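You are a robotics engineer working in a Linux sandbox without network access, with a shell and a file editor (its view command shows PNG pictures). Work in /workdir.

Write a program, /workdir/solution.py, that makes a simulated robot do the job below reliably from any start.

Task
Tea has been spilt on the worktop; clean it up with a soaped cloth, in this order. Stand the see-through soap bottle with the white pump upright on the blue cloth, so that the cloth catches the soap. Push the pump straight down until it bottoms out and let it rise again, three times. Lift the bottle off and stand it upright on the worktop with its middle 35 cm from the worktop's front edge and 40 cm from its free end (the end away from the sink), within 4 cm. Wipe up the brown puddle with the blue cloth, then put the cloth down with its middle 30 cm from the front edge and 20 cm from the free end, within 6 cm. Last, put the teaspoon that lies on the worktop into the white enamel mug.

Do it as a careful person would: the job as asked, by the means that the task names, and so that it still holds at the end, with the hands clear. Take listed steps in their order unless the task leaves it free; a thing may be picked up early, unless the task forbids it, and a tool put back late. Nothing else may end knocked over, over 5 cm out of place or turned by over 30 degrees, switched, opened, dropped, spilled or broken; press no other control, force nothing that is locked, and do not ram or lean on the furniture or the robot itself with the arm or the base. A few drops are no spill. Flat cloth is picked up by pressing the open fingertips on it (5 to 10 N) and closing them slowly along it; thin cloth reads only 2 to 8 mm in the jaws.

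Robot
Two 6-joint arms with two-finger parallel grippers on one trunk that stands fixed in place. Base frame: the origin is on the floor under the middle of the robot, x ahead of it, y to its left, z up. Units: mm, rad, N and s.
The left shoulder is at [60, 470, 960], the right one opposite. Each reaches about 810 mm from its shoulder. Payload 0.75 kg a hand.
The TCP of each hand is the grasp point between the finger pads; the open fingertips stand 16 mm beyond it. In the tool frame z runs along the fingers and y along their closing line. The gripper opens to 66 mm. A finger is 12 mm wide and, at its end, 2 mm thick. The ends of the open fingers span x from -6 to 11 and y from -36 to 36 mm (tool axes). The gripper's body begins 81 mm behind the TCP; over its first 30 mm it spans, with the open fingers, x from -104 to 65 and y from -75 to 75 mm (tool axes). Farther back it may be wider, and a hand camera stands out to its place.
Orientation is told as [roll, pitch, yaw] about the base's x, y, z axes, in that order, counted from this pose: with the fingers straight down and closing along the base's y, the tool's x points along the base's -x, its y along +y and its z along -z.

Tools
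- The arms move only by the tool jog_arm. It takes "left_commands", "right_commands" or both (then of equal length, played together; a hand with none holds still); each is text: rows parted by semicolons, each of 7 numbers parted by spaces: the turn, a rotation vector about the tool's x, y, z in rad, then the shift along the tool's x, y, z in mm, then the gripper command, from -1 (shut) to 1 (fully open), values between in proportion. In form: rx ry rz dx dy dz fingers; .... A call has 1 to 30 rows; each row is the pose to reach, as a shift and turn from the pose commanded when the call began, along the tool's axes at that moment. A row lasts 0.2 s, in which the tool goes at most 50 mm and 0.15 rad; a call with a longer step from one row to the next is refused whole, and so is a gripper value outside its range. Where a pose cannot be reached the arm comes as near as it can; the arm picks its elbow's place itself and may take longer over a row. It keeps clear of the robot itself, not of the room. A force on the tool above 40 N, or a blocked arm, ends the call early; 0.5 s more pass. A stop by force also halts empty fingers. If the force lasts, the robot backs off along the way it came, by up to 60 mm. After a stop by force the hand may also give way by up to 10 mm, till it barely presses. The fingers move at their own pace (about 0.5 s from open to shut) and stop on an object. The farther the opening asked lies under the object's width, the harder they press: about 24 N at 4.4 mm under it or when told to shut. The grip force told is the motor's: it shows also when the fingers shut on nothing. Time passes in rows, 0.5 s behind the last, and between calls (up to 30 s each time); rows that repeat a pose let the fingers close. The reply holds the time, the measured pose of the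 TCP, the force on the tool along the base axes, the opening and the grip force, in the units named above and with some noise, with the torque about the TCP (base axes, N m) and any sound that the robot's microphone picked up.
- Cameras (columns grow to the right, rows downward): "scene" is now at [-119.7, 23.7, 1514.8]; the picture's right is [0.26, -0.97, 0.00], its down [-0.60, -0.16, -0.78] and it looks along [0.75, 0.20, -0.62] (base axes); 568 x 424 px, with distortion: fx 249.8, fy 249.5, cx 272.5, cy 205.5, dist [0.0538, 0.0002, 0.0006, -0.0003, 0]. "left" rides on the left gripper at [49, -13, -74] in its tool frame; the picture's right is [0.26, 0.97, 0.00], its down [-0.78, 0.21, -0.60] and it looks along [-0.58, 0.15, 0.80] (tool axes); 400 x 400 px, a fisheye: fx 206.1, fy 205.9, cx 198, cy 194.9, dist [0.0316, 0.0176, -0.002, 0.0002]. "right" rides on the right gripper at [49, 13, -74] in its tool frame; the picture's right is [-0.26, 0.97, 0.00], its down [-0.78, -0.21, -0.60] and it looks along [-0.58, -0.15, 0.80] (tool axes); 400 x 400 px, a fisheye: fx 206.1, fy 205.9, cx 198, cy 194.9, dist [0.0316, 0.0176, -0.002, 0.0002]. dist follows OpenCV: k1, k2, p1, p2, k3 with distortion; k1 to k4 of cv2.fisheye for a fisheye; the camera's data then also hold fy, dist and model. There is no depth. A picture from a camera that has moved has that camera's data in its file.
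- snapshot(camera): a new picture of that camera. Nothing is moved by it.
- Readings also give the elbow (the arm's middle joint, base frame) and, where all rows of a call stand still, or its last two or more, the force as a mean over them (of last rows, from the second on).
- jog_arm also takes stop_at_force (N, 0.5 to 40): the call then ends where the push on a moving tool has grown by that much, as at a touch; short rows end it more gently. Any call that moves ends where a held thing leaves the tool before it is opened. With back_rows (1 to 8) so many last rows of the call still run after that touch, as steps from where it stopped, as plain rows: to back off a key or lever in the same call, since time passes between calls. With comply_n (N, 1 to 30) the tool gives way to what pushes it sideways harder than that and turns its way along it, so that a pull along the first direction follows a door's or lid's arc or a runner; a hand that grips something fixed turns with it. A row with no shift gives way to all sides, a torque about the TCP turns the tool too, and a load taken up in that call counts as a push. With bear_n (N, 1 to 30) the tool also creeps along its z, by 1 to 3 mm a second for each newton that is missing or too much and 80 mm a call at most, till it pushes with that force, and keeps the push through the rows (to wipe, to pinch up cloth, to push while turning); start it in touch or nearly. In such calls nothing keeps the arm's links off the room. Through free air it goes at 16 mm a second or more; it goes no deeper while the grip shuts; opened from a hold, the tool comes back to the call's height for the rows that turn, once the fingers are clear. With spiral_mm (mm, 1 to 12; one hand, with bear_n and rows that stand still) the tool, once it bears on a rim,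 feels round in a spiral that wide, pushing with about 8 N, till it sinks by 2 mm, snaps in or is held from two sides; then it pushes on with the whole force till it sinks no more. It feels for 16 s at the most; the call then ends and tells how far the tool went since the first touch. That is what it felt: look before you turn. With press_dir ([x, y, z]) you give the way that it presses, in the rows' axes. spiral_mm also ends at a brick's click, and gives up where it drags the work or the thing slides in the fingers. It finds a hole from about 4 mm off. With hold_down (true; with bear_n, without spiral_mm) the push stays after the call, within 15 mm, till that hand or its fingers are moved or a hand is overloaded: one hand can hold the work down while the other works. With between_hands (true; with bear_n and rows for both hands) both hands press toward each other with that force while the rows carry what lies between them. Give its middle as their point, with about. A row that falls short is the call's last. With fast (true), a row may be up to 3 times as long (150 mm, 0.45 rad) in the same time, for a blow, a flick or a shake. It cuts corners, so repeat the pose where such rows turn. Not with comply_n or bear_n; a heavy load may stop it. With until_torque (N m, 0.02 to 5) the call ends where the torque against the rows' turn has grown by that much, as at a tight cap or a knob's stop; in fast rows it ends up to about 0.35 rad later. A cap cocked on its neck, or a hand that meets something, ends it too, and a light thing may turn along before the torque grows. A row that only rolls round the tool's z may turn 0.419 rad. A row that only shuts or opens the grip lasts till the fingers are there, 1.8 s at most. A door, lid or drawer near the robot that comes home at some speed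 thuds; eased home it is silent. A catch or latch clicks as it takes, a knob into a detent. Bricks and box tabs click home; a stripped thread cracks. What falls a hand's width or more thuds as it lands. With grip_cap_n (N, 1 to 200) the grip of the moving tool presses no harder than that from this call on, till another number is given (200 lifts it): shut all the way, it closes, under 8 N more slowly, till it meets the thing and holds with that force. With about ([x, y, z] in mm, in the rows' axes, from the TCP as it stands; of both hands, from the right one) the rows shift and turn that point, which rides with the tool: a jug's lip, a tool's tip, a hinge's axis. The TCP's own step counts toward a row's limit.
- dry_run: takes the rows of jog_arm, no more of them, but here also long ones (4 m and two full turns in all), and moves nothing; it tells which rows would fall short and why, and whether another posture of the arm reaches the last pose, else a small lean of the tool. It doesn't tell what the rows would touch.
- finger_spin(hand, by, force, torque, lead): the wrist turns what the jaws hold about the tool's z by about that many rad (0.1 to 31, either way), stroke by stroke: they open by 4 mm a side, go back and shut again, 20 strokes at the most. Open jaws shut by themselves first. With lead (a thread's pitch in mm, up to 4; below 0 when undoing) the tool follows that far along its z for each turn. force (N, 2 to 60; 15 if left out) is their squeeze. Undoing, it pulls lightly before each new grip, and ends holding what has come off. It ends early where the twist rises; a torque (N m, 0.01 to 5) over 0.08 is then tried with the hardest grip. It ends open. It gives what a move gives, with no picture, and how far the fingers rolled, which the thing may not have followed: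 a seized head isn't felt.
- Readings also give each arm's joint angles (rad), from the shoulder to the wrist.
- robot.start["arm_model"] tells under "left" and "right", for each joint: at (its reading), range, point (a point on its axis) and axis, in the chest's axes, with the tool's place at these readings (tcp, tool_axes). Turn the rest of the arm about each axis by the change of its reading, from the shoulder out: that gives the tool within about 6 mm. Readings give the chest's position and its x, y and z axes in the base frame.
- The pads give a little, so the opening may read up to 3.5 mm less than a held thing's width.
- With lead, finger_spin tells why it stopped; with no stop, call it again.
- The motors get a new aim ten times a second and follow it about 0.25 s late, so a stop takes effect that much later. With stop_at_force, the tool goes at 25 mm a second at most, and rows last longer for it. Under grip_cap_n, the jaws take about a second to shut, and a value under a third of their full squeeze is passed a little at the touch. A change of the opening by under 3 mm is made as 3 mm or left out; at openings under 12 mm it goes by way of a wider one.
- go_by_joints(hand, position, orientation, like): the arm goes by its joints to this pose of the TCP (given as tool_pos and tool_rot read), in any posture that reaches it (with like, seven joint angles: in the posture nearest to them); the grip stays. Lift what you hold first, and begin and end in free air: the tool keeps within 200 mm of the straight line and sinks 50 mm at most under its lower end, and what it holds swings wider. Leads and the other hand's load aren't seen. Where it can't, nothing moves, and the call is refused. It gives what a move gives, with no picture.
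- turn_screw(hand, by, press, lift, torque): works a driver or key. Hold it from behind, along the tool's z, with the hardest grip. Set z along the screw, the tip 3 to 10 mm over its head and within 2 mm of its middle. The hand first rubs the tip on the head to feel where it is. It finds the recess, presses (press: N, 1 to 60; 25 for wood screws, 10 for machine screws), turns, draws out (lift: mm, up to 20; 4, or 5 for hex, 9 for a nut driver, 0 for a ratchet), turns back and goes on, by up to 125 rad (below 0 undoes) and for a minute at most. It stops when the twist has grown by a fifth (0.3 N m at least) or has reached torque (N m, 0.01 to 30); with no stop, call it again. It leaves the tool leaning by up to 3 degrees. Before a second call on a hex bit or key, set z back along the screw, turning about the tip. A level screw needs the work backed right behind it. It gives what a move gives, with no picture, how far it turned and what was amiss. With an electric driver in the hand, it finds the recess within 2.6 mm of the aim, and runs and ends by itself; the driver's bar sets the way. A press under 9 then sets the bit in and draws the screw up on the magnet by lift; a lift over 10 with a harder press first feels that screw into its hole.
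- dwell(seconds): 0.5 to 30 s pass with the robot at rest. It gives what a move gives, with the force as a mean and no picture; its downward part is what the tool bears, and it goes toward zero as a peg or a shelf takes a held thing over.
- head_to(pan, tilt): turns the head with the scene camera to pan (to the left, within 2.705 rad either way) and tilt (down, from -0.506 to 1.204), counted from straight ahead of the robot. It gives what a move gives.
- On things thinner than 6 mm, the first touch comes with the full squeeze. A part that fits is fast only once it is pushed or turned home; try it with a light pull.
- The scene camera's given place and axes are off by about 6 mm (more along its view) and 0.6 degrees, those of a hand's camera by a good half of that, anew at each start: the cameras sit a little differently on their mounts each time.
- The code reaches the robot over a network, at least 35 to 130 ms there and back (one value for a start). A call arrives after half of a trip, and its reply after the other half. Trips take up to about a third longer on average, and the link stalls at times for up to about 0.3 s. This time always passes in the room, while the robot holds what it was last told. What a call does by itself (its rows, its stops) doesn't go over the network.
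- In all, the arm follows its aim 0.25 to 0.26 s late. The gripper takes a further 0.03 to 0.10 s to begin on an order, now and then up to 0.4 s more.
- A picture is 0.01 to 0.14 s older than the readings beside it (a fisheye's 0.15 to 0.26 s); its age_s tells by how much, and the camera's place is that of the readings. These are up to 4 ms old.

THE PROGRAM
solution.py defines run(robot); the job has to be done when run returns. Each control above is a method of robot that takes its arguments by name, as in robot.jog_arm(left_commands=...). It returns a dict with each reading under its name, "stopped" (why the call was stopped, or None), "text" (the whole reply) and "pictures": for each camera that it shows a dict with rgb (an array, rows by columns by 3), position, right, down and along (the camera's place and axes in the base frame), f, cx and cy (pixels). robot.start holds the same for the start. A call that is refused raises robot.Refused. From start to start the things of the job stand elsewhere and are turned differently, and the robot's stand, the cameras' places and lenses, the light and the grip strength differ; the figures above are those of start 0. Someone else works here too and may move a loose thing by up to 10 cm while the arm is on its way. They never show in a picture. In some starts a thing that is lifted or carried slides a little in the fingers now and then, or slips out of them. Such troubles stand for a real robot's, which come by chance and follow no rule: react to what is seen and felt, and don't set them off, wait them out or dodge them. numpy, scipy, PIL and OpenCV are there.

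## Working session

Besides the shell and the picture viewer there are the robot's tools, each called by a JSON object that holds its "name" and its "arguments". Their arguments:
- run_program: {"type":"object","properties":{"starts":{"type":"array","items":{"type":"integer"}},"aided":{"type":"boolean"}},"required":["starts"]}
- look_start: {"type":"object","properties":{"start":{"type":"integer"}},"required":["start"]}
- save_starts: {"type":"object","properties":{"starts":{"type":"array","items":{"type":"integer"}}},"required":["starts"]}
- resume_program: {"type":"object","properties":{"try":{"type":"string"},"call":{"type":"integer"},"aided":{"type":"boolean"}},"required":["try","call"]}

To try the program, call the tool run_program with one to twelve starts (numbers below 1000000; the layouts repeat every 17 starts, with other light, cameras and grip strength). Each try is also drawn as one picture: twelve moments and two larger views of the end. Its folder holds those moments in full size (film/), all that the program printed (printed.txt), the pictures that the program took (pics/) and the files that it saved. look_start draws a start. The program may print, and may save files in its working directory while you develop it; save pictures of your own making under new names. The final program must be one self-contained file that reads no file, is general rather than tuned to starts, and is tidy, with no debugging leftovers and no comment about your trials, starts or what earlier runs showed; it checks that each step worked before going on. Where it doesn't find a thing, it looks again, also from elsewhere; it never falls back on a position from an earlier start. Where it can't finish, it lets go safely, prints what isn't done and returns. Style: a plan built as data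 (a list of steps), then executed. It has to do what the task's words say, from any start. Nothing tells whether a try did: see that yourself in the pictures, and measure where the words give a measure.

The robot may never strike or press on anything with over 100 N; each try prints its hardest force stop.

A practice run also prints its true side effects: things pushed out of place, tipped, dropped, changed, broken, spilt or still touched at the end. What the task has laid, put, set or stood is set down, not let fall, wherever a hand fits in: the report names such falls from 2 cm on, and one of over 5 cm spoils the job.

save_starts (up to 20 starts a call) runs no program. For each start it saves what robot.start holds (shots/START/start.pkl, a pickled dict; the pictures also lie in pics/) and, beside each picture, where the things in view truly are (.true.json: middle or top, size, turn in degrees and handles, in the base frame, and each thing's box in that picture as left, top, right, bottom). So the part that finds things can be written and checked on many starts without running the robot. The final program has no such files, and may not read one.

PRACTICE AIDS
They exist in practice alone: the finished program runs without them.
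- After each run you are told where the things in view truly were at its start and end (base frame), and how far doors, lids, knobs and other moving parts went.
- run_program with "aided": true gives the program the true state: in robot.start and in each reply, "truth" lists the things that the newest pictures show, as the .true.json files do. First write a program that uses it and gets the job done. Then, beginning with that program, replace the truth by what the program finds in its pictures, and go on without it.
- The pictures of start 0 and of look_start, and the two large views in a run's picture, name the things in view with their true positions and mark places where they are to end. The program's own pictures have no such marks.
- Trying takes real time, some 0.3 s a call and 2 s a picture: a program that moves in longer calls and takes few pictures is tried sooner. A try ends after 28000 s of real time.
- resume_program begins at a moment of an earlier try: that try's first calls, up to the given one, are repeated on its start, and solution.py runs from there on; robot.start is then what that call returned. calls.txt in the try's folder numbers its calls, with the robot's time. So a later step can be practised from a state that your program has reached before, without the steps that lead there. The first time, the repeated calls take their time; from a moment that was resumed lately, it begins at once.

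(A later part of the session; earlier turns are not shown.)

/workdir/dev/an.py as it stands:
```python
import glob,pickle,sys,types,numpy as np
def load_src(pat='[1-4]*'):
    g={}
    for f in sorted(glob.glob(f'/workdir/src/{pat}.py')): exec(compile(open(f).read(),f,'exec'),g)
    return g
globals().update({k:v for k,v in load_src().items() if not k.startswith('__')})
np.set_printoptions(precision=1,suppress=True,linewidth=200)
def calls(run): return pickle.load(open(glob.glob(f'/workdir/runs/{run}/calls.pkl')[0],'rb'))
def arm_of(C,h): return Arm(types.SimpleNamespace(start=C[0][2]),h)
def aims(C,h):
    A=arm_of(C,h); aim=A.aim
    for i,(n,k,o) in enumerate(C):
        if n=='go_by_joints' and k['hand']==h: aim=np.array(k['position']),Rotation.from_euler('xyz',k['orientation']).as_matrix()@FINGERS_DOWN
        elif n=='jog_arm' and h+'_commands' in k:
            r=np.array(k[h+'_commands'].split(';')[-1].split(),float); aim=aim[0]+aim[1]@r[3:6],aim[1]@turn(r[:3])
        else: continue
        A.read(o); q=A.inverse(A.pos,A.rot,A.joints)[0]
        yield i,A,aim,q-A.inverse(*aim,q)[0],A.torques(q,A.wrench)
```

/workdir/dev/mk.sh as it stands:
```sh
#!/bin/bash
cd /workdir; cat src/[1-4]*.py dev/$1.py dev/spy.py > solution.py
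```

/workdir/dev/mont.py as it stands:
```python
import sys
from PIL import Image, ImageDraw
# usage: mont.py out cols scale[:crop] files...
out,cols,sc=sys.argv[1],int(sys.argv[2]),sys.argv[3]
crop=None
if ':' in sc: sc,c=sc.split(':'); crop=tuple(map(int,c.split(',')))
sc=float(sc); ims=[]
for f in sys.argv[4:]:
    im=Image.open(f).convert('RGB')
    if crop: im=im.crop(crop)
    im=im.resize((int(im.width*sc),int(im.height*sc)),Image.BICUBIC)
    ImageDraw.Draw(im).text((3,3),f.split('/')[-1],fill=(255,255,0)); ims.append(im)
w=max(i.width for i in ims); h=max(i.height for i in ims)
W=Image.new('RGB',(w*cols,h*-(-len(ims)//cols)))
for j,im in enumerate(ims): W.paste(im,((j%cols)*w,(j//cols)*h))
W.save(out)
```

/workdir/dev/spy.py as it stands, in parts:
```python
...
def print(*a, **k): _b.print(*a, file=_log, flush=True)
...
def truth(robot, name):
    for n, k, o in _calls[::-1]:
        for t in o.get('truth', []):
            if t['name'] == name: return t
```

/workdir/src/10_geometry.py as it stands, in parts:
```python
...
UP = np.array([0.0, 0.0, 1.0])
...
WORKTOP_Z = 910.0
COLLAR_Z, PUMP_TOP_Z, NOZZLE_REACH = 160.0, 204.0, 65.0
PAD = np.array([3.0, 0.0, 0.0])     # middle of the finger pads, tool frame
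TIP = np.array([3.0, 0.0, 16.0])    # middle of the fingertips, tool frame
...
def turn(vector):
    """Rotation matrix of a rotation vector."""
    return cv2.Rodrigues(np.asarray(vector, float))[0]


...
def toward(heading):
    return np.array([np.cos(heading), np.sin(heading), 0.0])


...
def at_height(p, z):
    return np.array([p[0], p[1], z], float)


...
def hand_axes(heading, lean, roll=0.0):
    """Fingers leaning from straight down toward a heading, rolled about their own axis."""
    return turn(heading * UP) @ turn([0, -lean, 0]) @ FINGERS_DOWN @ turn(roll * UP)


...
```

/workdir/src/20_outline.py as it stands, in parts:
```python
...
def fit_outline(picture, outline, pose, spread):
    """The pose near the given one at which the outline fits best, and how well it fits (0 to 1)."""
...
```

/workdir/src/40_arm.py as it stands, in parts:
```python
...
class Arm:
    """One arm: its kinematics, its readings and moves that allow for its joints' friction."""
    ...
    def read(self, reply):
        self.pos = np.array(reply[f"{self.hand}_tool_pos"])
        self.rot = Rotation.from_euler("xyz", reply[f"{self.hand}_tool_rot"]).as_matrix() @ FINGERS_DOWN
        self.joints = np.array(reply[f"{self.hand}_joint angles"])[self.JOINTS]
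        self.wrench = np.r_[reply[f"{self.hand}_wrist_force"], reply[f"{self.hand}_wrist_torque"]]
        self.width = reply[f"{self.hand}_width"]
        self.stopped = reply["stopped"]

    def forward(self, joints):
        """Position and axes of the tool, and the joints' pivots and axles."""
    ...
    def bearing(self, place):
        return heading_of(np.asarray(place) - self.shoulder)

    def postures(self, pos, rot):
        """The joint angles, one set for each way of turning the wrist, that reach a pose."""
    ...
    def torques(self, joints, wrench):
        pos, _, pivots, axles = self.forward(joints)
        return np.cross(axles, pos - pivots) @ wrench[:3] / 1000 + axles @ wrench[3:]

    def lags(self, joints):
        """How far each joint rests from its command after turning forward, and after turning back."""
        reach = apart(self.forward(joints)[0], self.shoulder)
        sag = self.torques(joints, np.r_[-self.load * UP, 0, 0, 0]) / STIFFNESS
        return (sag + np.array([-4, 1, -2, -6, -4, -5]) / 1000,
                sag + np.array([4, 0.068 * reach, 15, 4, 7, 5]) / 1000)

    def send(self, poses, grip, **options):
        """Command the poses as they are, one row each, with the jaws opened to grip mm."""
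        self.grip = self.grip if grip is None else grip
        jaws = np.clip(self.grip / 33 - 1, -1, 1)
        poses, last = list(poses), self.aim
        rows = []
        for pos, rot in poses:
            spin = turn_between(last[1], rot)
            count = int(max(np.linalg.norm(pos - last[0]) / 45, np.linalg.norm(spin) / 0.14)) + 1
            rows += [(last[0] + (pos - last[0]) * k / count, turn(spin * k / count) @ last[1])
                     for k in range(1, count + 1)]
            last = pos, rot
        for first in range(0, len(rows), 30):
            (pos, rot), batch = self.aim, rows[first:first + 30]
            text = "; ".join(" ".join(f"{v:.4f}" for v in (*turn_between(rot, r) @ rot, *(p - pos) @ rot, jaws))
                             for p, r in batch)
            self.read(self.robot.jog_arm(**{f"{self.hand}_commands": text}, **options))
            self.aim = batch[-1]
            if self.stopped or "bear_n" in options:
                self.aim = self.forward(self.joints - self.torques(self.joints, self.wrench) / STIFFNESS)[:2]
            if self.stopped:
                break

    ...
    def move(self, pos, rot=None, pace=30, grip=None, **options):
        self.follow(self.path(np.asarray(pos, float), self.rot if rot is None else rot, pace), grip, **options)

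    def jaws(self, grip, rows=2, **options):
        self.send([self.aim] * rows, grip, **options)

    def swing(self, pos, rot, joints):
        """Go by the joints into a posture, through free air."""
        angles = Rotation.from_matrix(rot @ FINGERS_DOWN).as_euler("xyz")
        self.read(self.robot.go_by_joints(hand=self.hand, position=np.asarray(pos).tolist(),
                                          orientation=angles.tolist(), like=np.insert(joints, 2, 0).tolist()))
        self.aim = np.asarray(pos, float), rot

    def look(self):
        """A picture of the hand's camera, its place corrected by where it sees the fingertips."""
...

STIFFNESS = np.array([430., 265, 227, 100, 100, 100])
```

```bash
cd /workdir; python3 - <<'E'
s=open('src/40_arm.py').read()
s=s.replace("""                self.aim = self.forward(self.joints - self.torques(self.joints, self.wrench) / STIFFNESS)[:2]
""","""                give = (self.torques(self.joints, self.wrench) - self.weight_torques(self.joints)) / STIFFNESS
                self.aim = self.forward(self.joints - np.mean(self.lags(self.joints), 0) - give)[:2]
""")
s=s.replace("""    def lags(self, joints):""","""    def weight_torques(self, joints):
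        return self.torques(joints, np.r_[-self.load * UP, 0, 0, 0])

    def lags(self, joints):""")
s=s.replace("sag = self.torques(joints, np.r_[-self.load * UP, 0, 0, 0]) / STIFFNESS","sag = self.weight_torques(joints) / STIFFNESS")
s=s.replace("STIFFNESS = np.array([430., 265, 227, 100, 100, 100])","STIFFNESS = np.array([1000., 195, 300, 200, 200, 200])")
open('src/40_arm.py','w').write(s)
E
cat > dev/e5.py <<'E'
D=np.radians
exec(open('/workdir/dev/e4.py').read().split('def run')[0]) if False else None
def take_bottle(robot,L,b,nozzle,head):
    rot=hand_axes(head,D(78),np.pi); pose=np.r_[b[0],b[1],WORKTOP_Z+COLLAR_Z,0,0,nozzle]
    for back in (100,45):
        tilt=turn(np.r_[pose[3:5],0]); want=pose[:3]-tilt@rot@(PAD+back*UP)
        L.move(want,tilt@rot,grip=66); print('miss',L.pos-want)
        pose,fit=fit_outline(L.look(),bottle_outline,pose,[8,8,8,.04,.04,.1]); print('fit',pose[:3],np.degrees(pose[3:]),fit)
    tilt=turn(np.r_[pose[3:5],0]); want=pose[:3]-tilt@rot@(PAD-2*UP)+2*UP
    L.move(want,tilt@rot,pace=12); print('miss',L.pos-want)
    L.jaws(0,4)
def pump(robot):
    t=truth(robot,'soap pump'); b=truth(robot,'soap pump bottle'); return t['now'],t['handles'][0],b['centre'],b['tilt']
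def run(robot):
    L=Arm(robot,'left')
    robot.head_to(pan=0.2,tilt=0.78)
    b=np.array(truth(robot,'soap pump bottle')['centre']); c=np.array(truth(robot,'microfibre cloth')['centre'])
    head=D(-75); rot=hand_axes(head,D(78),np.pi); p=at_height(b,1100)-rot[:,2]*170
    Q=L.postures(p,rot)
    L.swing(p,rot,min(Q,key=lambda q:np.abs(q[3:]).max()))
    take_bottle(robot,L,b,np.pi,head)
    z0=L.pos[2]; r0=L.rot; L.load=5
    L.move(L.pos+20*UP,pace=6)
    goal=at_height(c,z0+20); r1=turn(D(20)*UP)@r0
    L.move(goal,r1,pace=15); L.load=0
    L.move(at_height(goal,z0-3),r1,pace=5)
    L.jaws(66,3); print(truth(robot,'soap pump bottle')); held=L.pos+L.rot@PAD
    L.move(L.pos-L.rot[:,2]*70+5*UP,pace=15)
    pose,fit=fit_outline(L.look(),bottle_outline,np.r_[held,0,0,D(200)],[8,8,8,.04,.04,.1]); print('fit',pose[:3],np.degrees(pose[3:]),fit)
    top=pose[:3]+44*UP
    rad=L.bearing(top); rot=turn(np.cross(-UP,toward(rad))*D(10))@hand_axes(D(-55),0,np.pi)
    L.move(at_height(L.pos,top[2]+50),hand_axes(D(-55),D(45),np.pi))
    L.move(top+35*UP-rot@TIP,rot); print(L.joints); L.look(); robot.snapshot(camera='scene')
    L.move(top+15*UP-rot@TIP,rot,grip=0,pace=8); L.look(); print(pump(robot))
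    for k in range(12):
        L.send([(L.aim[0]-6*UP,L.aim[1])],None); print(pump(robot))
        if L.stopped: break
    L.look(); robot.snapshot(camera='scene')
    L.move(top+15*UP-rot@TIP,rot,pace=8); print(pump(robot), L.pos-(top+15*UP-rot@TIP))
    L.move(top+15*UP-rot@TIP,rot,pace=8)
    L.move(top+5*UP-rot@TIP,rot,pace=8)
    L.send([L.aim]*15,None,bear_n=22); print(pump(robot))
    L.move(top+15*UP-rot@TIP,rot,pace=8); print(pump(robot), L.pos-(top+15*UP-rot@TIP))
    L.move(top+40*UP-rot@TIP,rot,pace=8,grip=66); L.look(); robot.snapshot(camera='scene')
E
dev/mk.sh e5
```

```text
(no output)
```

{"name": "run_program", "arguments": {"starts": [0], "aided": true}}

```text
start 0: the program ran to its end; ended at 44 s after 40 calls; force stops 1, the hardest at 40 N; side effects: soap pump was pressed out of turn; cloth was laid on the spill, not wiped over it; picture: runs/006_start0/film.png
truly, at the start (base frame, mm): soap pump bottle middle [450.0, 20.0, 991.0], turned 90.0 degrees; microfibre cloth middle [446.0, 241.0, 913.0], its own corners [[589.0, 115.0, 913.0], [575.0, 374.0, 913.0], [312.0, 363.0, 913.0], [327.0, 104.0, 914.0]], 100% lying open; soap pump middle [441.0, 20.0, 1104.0], slid to -0.0 (shut 0.0, open 13.0); left sink unit worktop top [588.0, 93.0, 910.0], turned -90.0 degrees; teaspoon middle [398.0, -171.0, 917.0], turned 123.0 degrees; enamel mug middle [631.0, -70.0, 950.0], turned 7.0 degrees
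truly, at the end (base frame, mm): soap pump bottle middle [448.0, 252.0, 991.0], turned 117.0 degrees; microfibre cloth middle [441.0, 320.0, 918.0], its own corners [[522.0, 191.0, 913.0], [566.0, 439.0, 913.0], [304.0, 420.0, 913.0], [388.0, 190.0, 913.0]], 78% lying open; soap pump middle [440.0, 247.0, 1104.0], slid to -0.0 (shut 0.0, open 13.0); left sink unit worktop top [588.0, 93.0, 910.0], turned -90.0 degrees; teaspoon middle [398.0, -171.0, 917.0], turned 123.0 degrees; enamel mug middle [631.0, -70.0, 950.0], turned 7.0 degrees; soap pump collar middle [448.0, 252.0, 997.0], turned 117.0 degrees
truly, parts that move: soap pump slides from 0 (shut) to 13 (open) mm: -0 at the start, -0 to 13 on the way, -0 at the end
```

```bash
cd /workdir; cat runs/006_start0/log.txt | sed "s/'name': 'soap pump bottle', //; s/'size': [^]]*\], //" | cut -c1-220 | tail -n +14
```

```text
  #8 t10.7 L jog4 [444.4, 9.4, 1062.8] F [-6.6, 8.3, 1.3] w 27.6   
     TEXT ['left_mean force: [-7.98, 8.94, 1.07]', 'right_mean force: [-0.66, 0.51, -0.97]']
  #9 t12.2 L jog4 [444.0, 9.1, 1084.6] F [1.6, 0.1, -5.4] w 22.0   
  #10 t15.9 L jog16 [445.6, 240.6, 1084.7] F [14.6, -6.8, -0.7] w 22.0   
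  #11 t17.5 L jog5 [445.1, 239.8, 1085.3] F [-0.2, -1.9, 24.9] w 22.0   
  #12 t18.9 L jog3 [446.4, 242.4, 1069.8] F [0.7, 1.9, 3.0] w 65.7   
     TEXT ['left_mean force: [1.05, 0.62, 19.92]', 'right_mean force: [-0.37, 0.41, -0.57]']
{'centre': [449.0, 251.0, 992.0], 'yaw': 117.0, 'tilt': 3, 'foot_top_z': [909.0, 1075.0]}
  #13 t20.4 L jog5 [406.2, 298.3, 1087.7] F [12.9, -2.9, -0.9] w 65.7   
  #14 snapshot {'camera': 'left'}
fit [ 441.51  244.91 1067.68] [ -1.5    0.29 204.55] 0.35656665345405153
  #15 t22.7 L jog5 [404.8, 298.6, 1161.7] F [-10.0, 3.0, -9.0] w 65.7   
  #16 t24.6 L jog6 [436.9, 248.9, 1161.3] F [-15.2, 10.2, -15.3] w 65.7   
[0.53 0.23 0.93 0.   1.8  2.71]
  #17 snapshot {'camera': 'left'}
  #18 snapshot {'camera': 'scene'}
  #19 t25.9 L jog3 [438.9, 248.3, 1138.6] F [17.8, -10.9, 11.9] w 0.0   
  #20 snapshot {'camera': 'left'}
(-0.0, [448.0, 252.0, 1114.0], [448.0, 252.0, 991.0], 0)
  #21 t26.7 L jog1 [438.8, 248.5, 1132.8] F [17.4, -11.9, 11.6] w 0.0   
(-0.0, [448.0, 252.0, 1114.0], [448.0, 252.0, 991.0], 0)
  #22 t27.4 L jog1 [438.0, 248.9, 1129.2] F [17.0, -11.0, 12.8] w 0.0   
(0.5, [448.0, 252.0, 1114.0], [448.0, 252.0, 991.0], 0)
  #23 t28.2 L jog1 [437.6, 249.3, 1126.5] F [16.7, -9.8, 14.2] w 0.0   
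(3.2, [447.0, 252.0, 1111.0], [448.0, 252.0, 991.0], 0)
  #24 t28.9 L jog1 [437.7, 249.4, 1124.3] F [14.9, -9.4, 14.9] w 0.0   
(5.4, [447.0, 252.0, 1109.0], [448.0, 252.0, 991.0], 0)
  #25 t29.7 L jog1 [436.9, 249.5, 1121.5] F [15.8, -8.0, 18.3] w 0.0   
(8.0, [447.0, 252.0, 1107.0], [447.0, 252.0, 991.0], 0)
  #26 t30.5 L jog1 [436.4, 249.7, 1119.4] F [13.9, -9.2, 19.5] w 0.0   
(10.2, [446.0, 252.0, 1104.0], [447.0, 252.0, 991.0], 0)
  #27 t31.2 L jog1 [435.9, 250.1, 1116.9] F [13.5, -8.8, 22.2] w 0.0   
(12.6, [446.0, 253.0, 1102.0], [447.0, 252.0, 991.0], 1)
  #28 t32.0 L jog1 [435.8, 249.9, 1116.3] F [12.7, -7.8, 26.1] w 0.0   
(13.0, [446.0, 252.0, 1102.0], [447.0, 252.0, 991.0], 1)
  #29 t32.8 L jog1 [435.4, 250.1, 1116.2] F [13.2, -8.5, 29.7] w 0.0   
(13.0, [446.0, 252.0, 1102.0], [447.0, 252.0, 991.0], 1)
  #30 t33.9 L jog1 [436.3, 250.5, 1121.8] F [-3.5, 2.3, 0.4] w 0.8  stopped in row 1 (left hand): the force on the tool passed its limit at 40 N (the readings are from after the stop); the commanded pose is now the measu
     TEXT ['stops so far: 1, the hardest at 40 N', 'stopped in row 1 (left hand): the force on the tool passed its limit at 40 N (the readings are from after the stop); the commanded pose is now the measured one']
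(7.6, [447.0, 252.0, 1107.0], [447.0, 252.0, 991.0], 0)
  #31 snapshot {'camera': 'left'}
  #32 snapshot {'camera': 'scene'}
  #33 t35.4 L jog4 [435.4, 247.7, 1137.0] F [-15.0, 10.1, -12.4] w 0.0   
     TEXT ['stops so far: 1, the hardest at 40 N']
(-0.0, [448.0, 252.0, 1114.0], [448.0, 252.0, 991.0], 0) [-2.03 -1.06 -4.97]
  #34 t36.1 L jog1 [435.8, 247.3, 1139.4] F [-4.0, 2.3, -8.2] w 0.0   
     TEXT ['stops so far: 1, the hardest at 40 N']
  #35 t36.9 L jog1 [436.9, 247.8, 1128.7] F [16.9, -9.3, 14.0] w 0.2   
     TEXT ['stops so far: 1, the hardest at 40 N']
  #36 t40.4 L jog15 [438.2, 246.8, 1116.0] F [7.7, -5.9, 35.8] w 0.0 {'bear_n': 22}  
     TEXT ['left_mean force: [10.21, -6.39, 26.23]', 'right_mean force: [-0.19, 0.09, -0.17]', 'stops so far: 1, the hardest at 40 N']
(13.0, [449.0, 250.0, 1102.0], [448.0, 251.0, 991.0], 1)
  #37 t42.0 L jog5 [436.4, 251.7, 1158.1] F [-13.8, 7.7, -14.7] w 0.0   
     TEXT ['stops so far: 1, the hardest at 40 N']
(-0.0, [448.0, 252.0, 1114.0], [448.0, 252.0, 991.0], 0) [-1.03  2.94 16.13]
  #38 t43.5 L jog2 [434.6, 250.7, 1183.0] F [-16.7, 8.6, -16.8] w 65.9   
     TEXT ['stops so far: 1, the hardest at 40 N']
  #39 snapshot {'camera': 'left'}
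  #40 snapshot {'camera': 'scene'}
```

```bash
cd /workdir/dev; cat > tr.py <<'E'
from an import *
C=calls(sys.argv[1]); a,b=int(sys.argv[2]),int(sys.argv[3]); names=sys.argv[4:]
for i in range(a,min(b+1,len(C))):
    n,k,o=C[i]; s=f'{i} {n[:4]} '
    for h in('left','right'):
        if h+'_commands' in k or k.get('hand')==h: s+=f"{o[h+'_tool_pos']} w{o[h+'_width']} g{o[h+'_grip_force']} "
    for t in o.get('truth',[]):
        if any(t['name'].endswith(x) for x in names): s+=' | '+str({k:v for k,v in t.items() if k in('centre','yaw','tilt','foot_top_z','now','lies_open')}).replace("'",'')
    print(s)
E
python3 tr.py 006_start0 6 13 bottle cloth;  python3 tr.py 005_start0 7 10 bottle; cd ../runs/006_start0; ls film; python3 /workdir/dev/mont.py /workdir/dev/z.png 3 1.3 $(ls pics/*_left.png | tail -5 | head -3) $(ls pics/*_left.png | tail -2) $(ls pics/*_scene.png | tail -1)
```

```text
6 snap  | {centre: [450.0, 20.0, 991.0], yaw: 90.0, tilt: 0, foot_top_z: [910.0, 1072.0]} | {centre: [446.0, 241.0, 913.0], lies_open: 1.0}
7 jog_ [443.4, 10.0, 1062.5] w65.9 g0.1  | {centre: [450.0, 20.0, 991.0], yaw: 90.0, tilt: 0, foot_top_z: [910.0, 1072.0]} | {centre: [446.0, 241.0, 913.0], lies_open: 1.0}
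8 jog_ [444.4, 9.4, 1062.8] w27.6 g23.8  | {centre: [449.0, 20.0, 991.0], yaw: 90.0, tilt: 1, foot_top_z: [910.0, 1073.0]} | {centre: [446.0, 241.0, 913.0], lies_open: 1.0}
9 jog_ [444.0, 9.1, 1084.6] w22.0 g23.9  | {centre: [448.0, 20.0, 991.0], yaw: 98.0, tilt: 1, foot_top_z: [910.0, 1073.0]} | {centre: [446.0, 241.0, 913.0], lies_open: 1.0}
10 jog_ [445.6, 240.6, 1084.7] w22.0 g24.5  | {centre: [446.0, 251.0, 991.0], yaw: 118.0, tilt: 0, foot_top_z: [910.0, 1073.0]} | {centre: [440.0, 319.0, 918.0], lies_open: 0.78}
11 jog_ [445.1, 239.8, 1085.3] w22.0 g23.9  | {centre: [445.0, 251.0, 991.0], yaw: 119.0, tilt: 0, foot_top_z: [910.0, 1073.0]} | {centre: [440.0, 319.0, 918.0], lies_open: 0.77}
12 jog_ [446.4, 242.4, 1069.8] w65.7 g0.0  | {centre: [449.0, 251.0, 992.0], yaw: 117.0, tilt: 3, foot_top_z: [909.0, 1075.0]} | {centre: [440.0, 319.0, 918.0], lies_open: 0.78}
13 jog_ [406.2, 298.3, 1087.7] w65.7 g0.0  | {centre: [448.0, 252.0, 991.0], yaw: 116.0, tilt: 0, foot_top_z: [910.0, 1072.0]} | {centre: [441.0, 320.0, 918.0], lies_open: 0.78}
7 jog_ [443.8, 8.2, 1060.1] w65.9 g0.1  | {centre: [450.0, 20.0, 991.0], yaw: 90.0, tilt: 0, foot_top_z: [910.0, 1072.0]}
8 snap  | {centre: [450.0, 20.0, 991.0], yaw: 90.0, tilt: 0, foot_top_z: [910.0, 1072.0]}
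9 jog_ [446.2, 7.2, 1063.0] w27.2 g24.0  | {centre: [449.0, 19.0, 991.0], yaw: 90.0, tilt: 0, foot_top_z: [910.0, 1072.0]}
10 jog_ [446.6, 5.3, 1078.6] w27.0 g24.0  | {centre: [450.0, 17.0, 1007.0], yaw: 89.0, tilt: 0, foot_top_z: [926.0, 1088.0]}
00_0s.png
01_7s.png
02_12s.png
03_18s.png
04_23s.png
05_25s.png
06_25s.png
07_30s.png
08_34s.png
09_40s.png
10_44s.png
11_44s.png
```

View /workdir/runs/006_start0/film.png

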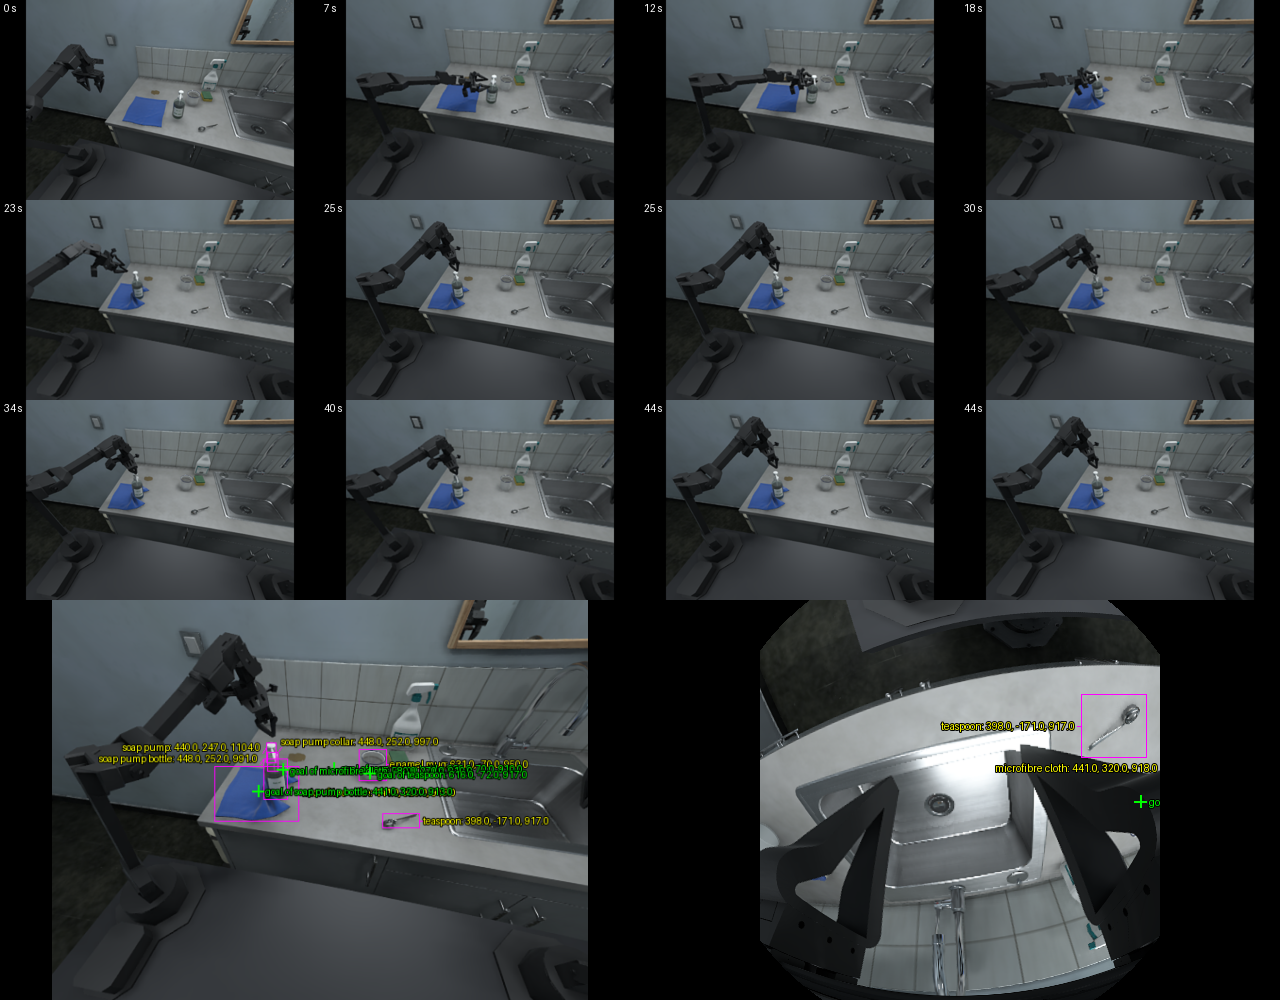

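View /workdir/dev/z.png

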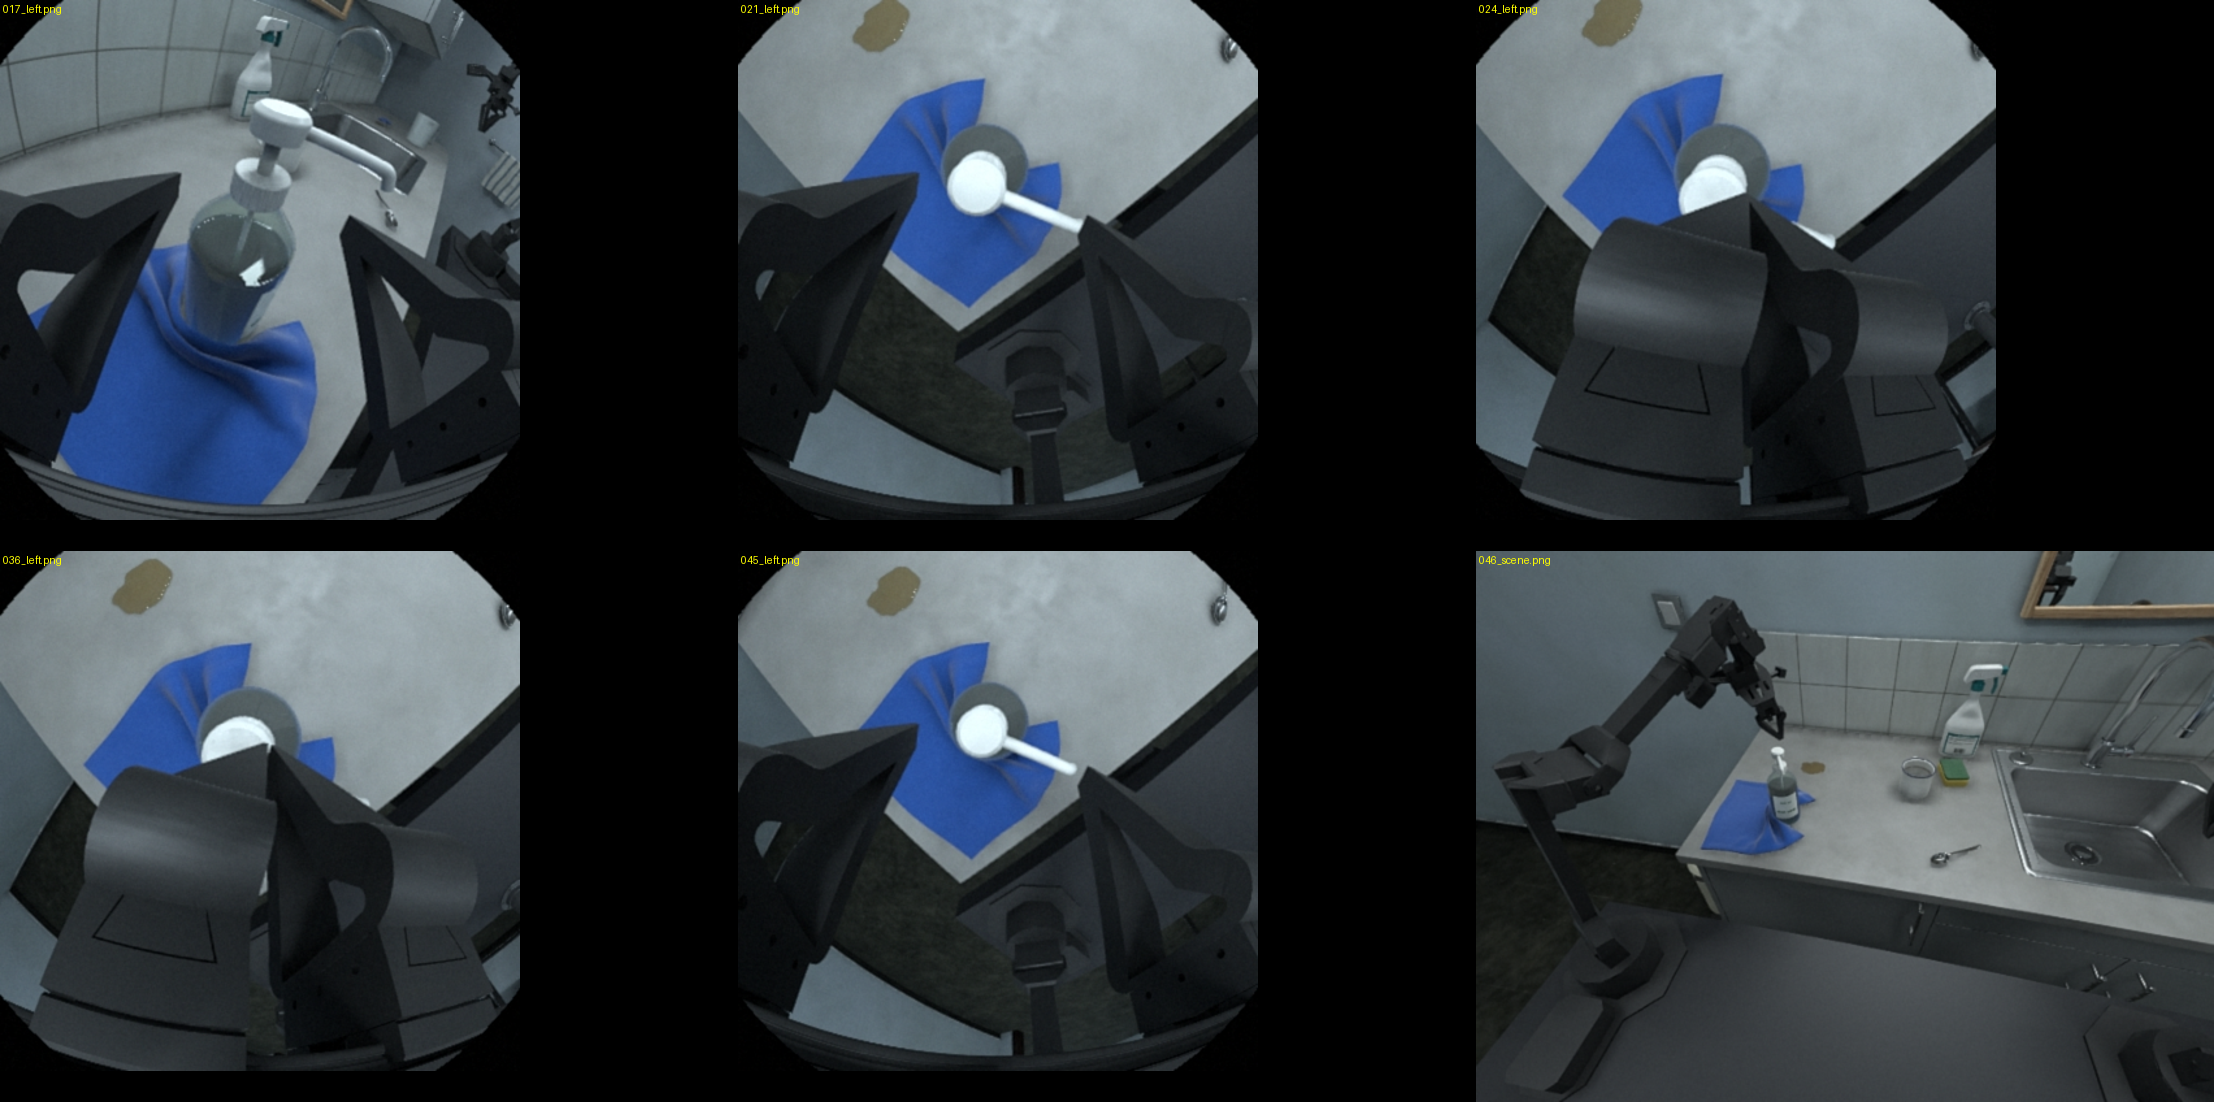

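```bash
cd /workdir; cat > dev/e6.py <<'E'
D=np.radians
def bot(robot):
    b=truth(robot,'soap pump bottle'); return b['foot_top_z'][0]-910,b['tilt'],b['yaw']
def run(robot):
    L=Arm(robot,'left')
    b=np.array(truth(robot,'soap pump bottle')['centre'])
    head=D(-75); rot=hand_axes(head,D(78),np.pi); p=at_height(b,1100)-rot[:,2]*170
    Q=L.postures(p,rot)
    L.swing(p,rot,min(Q,key=lambda q:np.abs(q[3:]).max()))
    pose=np.r_[b[0],b[1],WORKTOP_Z+COLLAR_Z,0,0,np.pi]
    for i,(dz,dd) in enumerate(((2,2),(0,2),(-3,2),(4,2),(0,-6),(0,10),(18,2))):
        for back in ((100,45) if i==0 else (45,)):
            tilt=turn(np.r_[pose[3:5],0]); want=pose[:3]-tilt@rot@(PAD+back*UP)
            L.move(want,tilt@rot,grip=66)
            pose,fit=fit_outline(L.look(),bottle_outline,pose,[8,8,8,.04,.04,.1])
        tilt=turn(np.r_[pose[3:5],0]); want=pose[:3]-tilt@rot@(PAD-dd*UP)+dz*UP
        L.move(want,tilt@rot,pace=12); miss=L.pos-want
        L.jaws(0,4); p0=L.pos; r0=L.rot; s=f'RES dz {dz} dd {dd} miss {miss} closed {L.pos-want} w {L.width}'; L.load=5
        L.look()
        for k in (8,16,30):
            L.move(p0+k*UP,r0,pace=6); s+=f' | {L.pos[2]-p0[2]:.1f} w{L.width} F{L.wrench[2]} {bot(robot)}'
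        robot.dwell(seconds=3); s+=f' | {bot(robot)}'
        print(s); L.look()
        L.load=0; L.move(p0+(30-bot(robot)[0]-3)*UP,r0,pace=6); L.jaws(66,3)
E
dev/mk.sh e6
```

```text
(no output)
```

{"name": "run_program", "arguments": {"starts": [0,1], "aided": true}}

```text
start 0: the program ran to its end; ended at 113 s after 87 calls; force stops 0; side effects: none; picture: runs/007_start0/film.png
truly, at the start (base frame, mm): soap pump bottle middle [450.0, 20.0, 991.0], turned 90.0 degrees; microfibre cloth middle [446.0, 241.0, 913.0], its own corners [[589.0, 115.0, 913.0], [575.0, 374.0, 913.0], [312.0, 363.0, 913.0], [327.0, 104.0, 914.0]], 100% lying open; soap pump middle [441.0, 20.0, 1104.0], slid to -0.0 (shut 0.0, open 13.0); left sink unit worktop top [588.0, 93.0, 910.0], turned -90.0 degrees; teaspoon middle [398.0, -171.0, 917.0], turned 123.0 degrees; enamel mug middle [631.0, -70.0, 950.0], turned 7.0 degrees
truly, at the end (base frame, mm): soap pump bottle middle [453.0, 28.0, 991.0], turned 95.0 degrees; microfibre cloth middle [446.0, 241.0, 913.0], its own corners [[589.0, 115.0, 913.0], [575.0, 374.0, 913.0], [312.0, 363.0, 913.0], [327.0, 104.0, 914.0]], 100% lying open; soap pump middle [444.0, 27.0, 1104.0], slid to -0.0 (shut 0.0, open 13.0); teaspoon middle [398.0, -171.0, 917.0], turned 123.0 degrees; enamel mug middle [631.0, -70.0, 950.0], turned 7.0 degrees; soap pump collar middle [453.0, 28.0, 997.0], turned 95.0 degrees; sponge middle [698.0, -180.0, 926.0]; glass cleaner middle [820.0, -203.0, 1045.0], turned 90.0 degrees
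truly, parts that move: soap pump slides from 0 (shut) to 13 (open) mm: -0 at the start, -0 to -0 on the way, -0 at the end

start 1: the program ran to its end; ended at 113 s after 87 calls; force stops 0; side effects: none; picture: runs/007_start1/film.png
truly, at the start (base frame, mm): soap pump bottle middle [450.0, 20.0, 991.0], turned 90.0 degrees; microfibre cloth middle [446.0, 241.0, 913.0], its own corners [[589.0, 115.0, 913.0], [575.0, 374.0, 913.0], [312.0, 363.0, 913.0], [327.0, 104.0, 914.0]], 100% lying open; soap pump middle [441.0, 20.0, 1104.0], slid to -0.0 (shut 0.0, open 13.0); left sink unit worktop top [588.0, 93.0, 910.0], turned -90.0 degrees; teaspoon middle [450.0, -59.0, 917.0], turned 176.0 degrees; enamel mug middle [549.0, -190.0, 950.0], turned 130.0 degrees
truly, at the end (base frame, mm): soap pump bottle middle [453.0, 24.0, 991.0], turned 104.0 degrees; microfibre cloth middle [446.0, 241.0, 913.0], its own corners [[589.0, 115.0, 913.0], [575.0, 374.0, 913.0], [312.0, 363.0, 913.0], [327.0, 104.0, 914.0]], 100% lying open; soap pump middle [444.0, 22.0, 1104.0], slid to -0.0 (shut 0.0, open 13.0); teaspoon middle [450.0, -59.0, 917.0], turned 176.0 degrees; enamel mug middle [549.0, -190.0, 950.0], turned 130.0 degrees; soap pump collar middle [453.0, 24.0, 997.0], turned 104.0 degrees; sponge middle [698.0, -180.0, 926.0]; glass cleaner middle [820.0, -203.0, 1045.0], turned 90.0 degrees
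truly, parts that move: soap pump slides from 0 (shut) to 13 (open) mm: -0 at the start, -0 to -0 on the way, -0 at the end; glass cleaner trigger turns from 0 (shut) to 20 (open) degrees: -0 at the start, -0 to -0 on the way, -0 at the end
```

```bash
cd /workdir; grep -hE "RES|stopped|Error" runs/007_start*/log.txt | cut -c1-260
```

```text
RES dz 2 dd 2 miss [ 0.32  0.55 -2.81] closed [ 1.62  0.55 -3.21] w 27.6 | 4.4 w27.6 F-16.3 (5.0, 1, 90.0) | 13.1 w27.6 F-13.8 (13.0, 1, 90.0) | 26.7 w27.6 F-14.2 (27.0, 1, 90.0) | (30.0, 1, 90.0)
RES dz 0 dd 2 miss [ 0.   -0.14 -2.59] closed [ 0.4  -0.54 -2.79] w 30.0 | 4.6 w30.0 F-14.5 (4.0, 1, 90.0) | 12.2 w30.0 F-14.7 (13.0, 1, 90.0) | 26.2 w30.0 F-14.3 (26.0, 0, 90.0) | (29.0, 1, 90.0)
RES dz -3 dd 2 miss [-0.43 -0.13 -1.62] closed [ 1.17 -0.93 -0.52] w 29.8 | 5.6 w29.6 F-14.3 (5.0, 1, 89.0) | 12.8 w29.6 F-13.3 (13.0, 1, 90.0) | 26.9 w29.6 F-13.4 (27.0, 1, 90.0) | (30.0, 1, 90.0)
RES dz 4 dd 2 miss [ 0.27  0.11 -2.6 ] closed [ 0.77 -0.59 -3.4 ] w 29.6 | 16.2 w31.9 F-8.3 (0.0, 1, 91.0) | 17.6 w8.0 F-3.4 (0.0, 2, 91.0) | 26.5 w8.0 F-13.3 (9.0, 2, 92.0) | (12.0, 2, 92.0)
RES dz 0 dd -6 miss [-0.02 -0.12 -1.97] closed [ 0.88 -0.82 -2.07] w 30.6 | 4.4 w30.6 F-14.5 (5.0, 0, 94.0) | 12.4 w30.6 F-13.7 (13.0, 0, 94.0) | 26.0 w30.6 F-13.6 (27.0, 0, 94.0) | (29.0, 0, 94.0)
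RES dz 0 dd 10 miss [ 0.26 -0.16 -2.05] closed [ 1.16 -1.36 -1.65] w 27.4 | 4.5 w27.4 F-14.1 (4.0, 1, 95.0) | 13.1 w27.4 F-14.8 (13.0, 1, 94.0) | 27.2 w27.4 F-14.0 (28.0, 1, 94.0) | (30.0, 1, 94.0)
RES dz 18 dd 2 miss [ 0.26 -0.46 -2.81] closed [ 0.96 -0.76 -2.81] w 29.3 | 4.3 w29.3 F-14.3 (4.0, 1, 95.0) | 11.9 w29.3 F-14.7 (12.0, 1, 95.0) | 27.5 w29.3 F-13.6 (28.0, 1, 95.0) | (31.0, 1, 95.0)
RES dz 2 dd 2 miss [-0.08  1.24 -3.27] closed [ 0.22 -0.36  0.23] w 26.2 | 9.3 w27.5 F-9.9 (0.0, 0, 90.0) | 19.6 w25.9 F-12.0 (2.0, 1, 90.0) | 27.2 w25.9 F-14.6 (9.0, 1, 90.0) | (12.0, 1, 90.0)
RES dz 0 dd 2 miss [ 0.45 -0.56 -3.15] closed [ 0.95 -1.96 -1.65] w 29.4 | 4.5 w29.4 F-14.3 (4.0, 0, 104.0) | 13.1 w29.4 F-13.8 (12.0, 0, 104.0) | 26.5 w29.4 F-14.5 (25.0, 1, 104.0) | (28.0, 0, 104.0)
RES dz -3 dd 2 miss [-0.89 -0.25 -3.02] closed [-0.19 -1.25 -2.52] w 30.1 | 3.8 w30.1 F-14.2 (3.0, 1, 103.0) | 12.6 w30.1 F-14.3 (11.0, 1, 104.0) | 26.4 w30.1 F-14.0 (25.0, 1, 104.0) | (28.0, 1, 104.0)
RES dz 4 dd 2 miss [-0.5   0.65 -2.96] closed [ 0.2  -0.45 -3.06] w 28.8 | 5.6 w28.8 F-13.9 (5.0, 0, 104.0) | 12.8 w28.8 F-14.6 (12.0, 0, 104.0) | 25.9 w28.8 F-14.5 (24.0, 1, 104.0) | (27.0, 1, 104.0)
RES dz 0 dd -6 miss [ 0.25  0.22 -3.15] closed [ 0.95 -1.28 -2.35] w 29.8 | 4.1 w29.8 F-15.2 (3.0, 1, 104.0) | 11.3 w29.8 F-14.7 (10.0, 1, 104.0) | 25.6 w29.8 F-14.5 (24.0, 1, 104.0) | (27.0, 1, 104.0)
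RES dz 0 dd 10 miss [-0.06  0.33 -2.32] closed [ 0.44 -1.77 -0.42] w 26.9 | 4.8 w26.9 F-14.5 (4.0, 0, 104.0) | 13.9 w26.9 F-14.4 (13.0, 1, 104.0) | 25.7 w26.9 F-14.1 (24.0, 1, 104.0) | (27.0, 1, 104.0)
RES dz 18 dd 2 miss [-0.62  0.05 -3.97] closed [-0.12 -1.55 -3.77] w 29.4 | 5.1 w29.4 F-14.2 (4.0, 1, 105.0) | 12.1 w29.4 F-13.5 (11.0, 1, 104.0) | 26.2 w29.4 F-14.1 (24.0, 1, 104.0) | (27.0, 1, 104.0)
```

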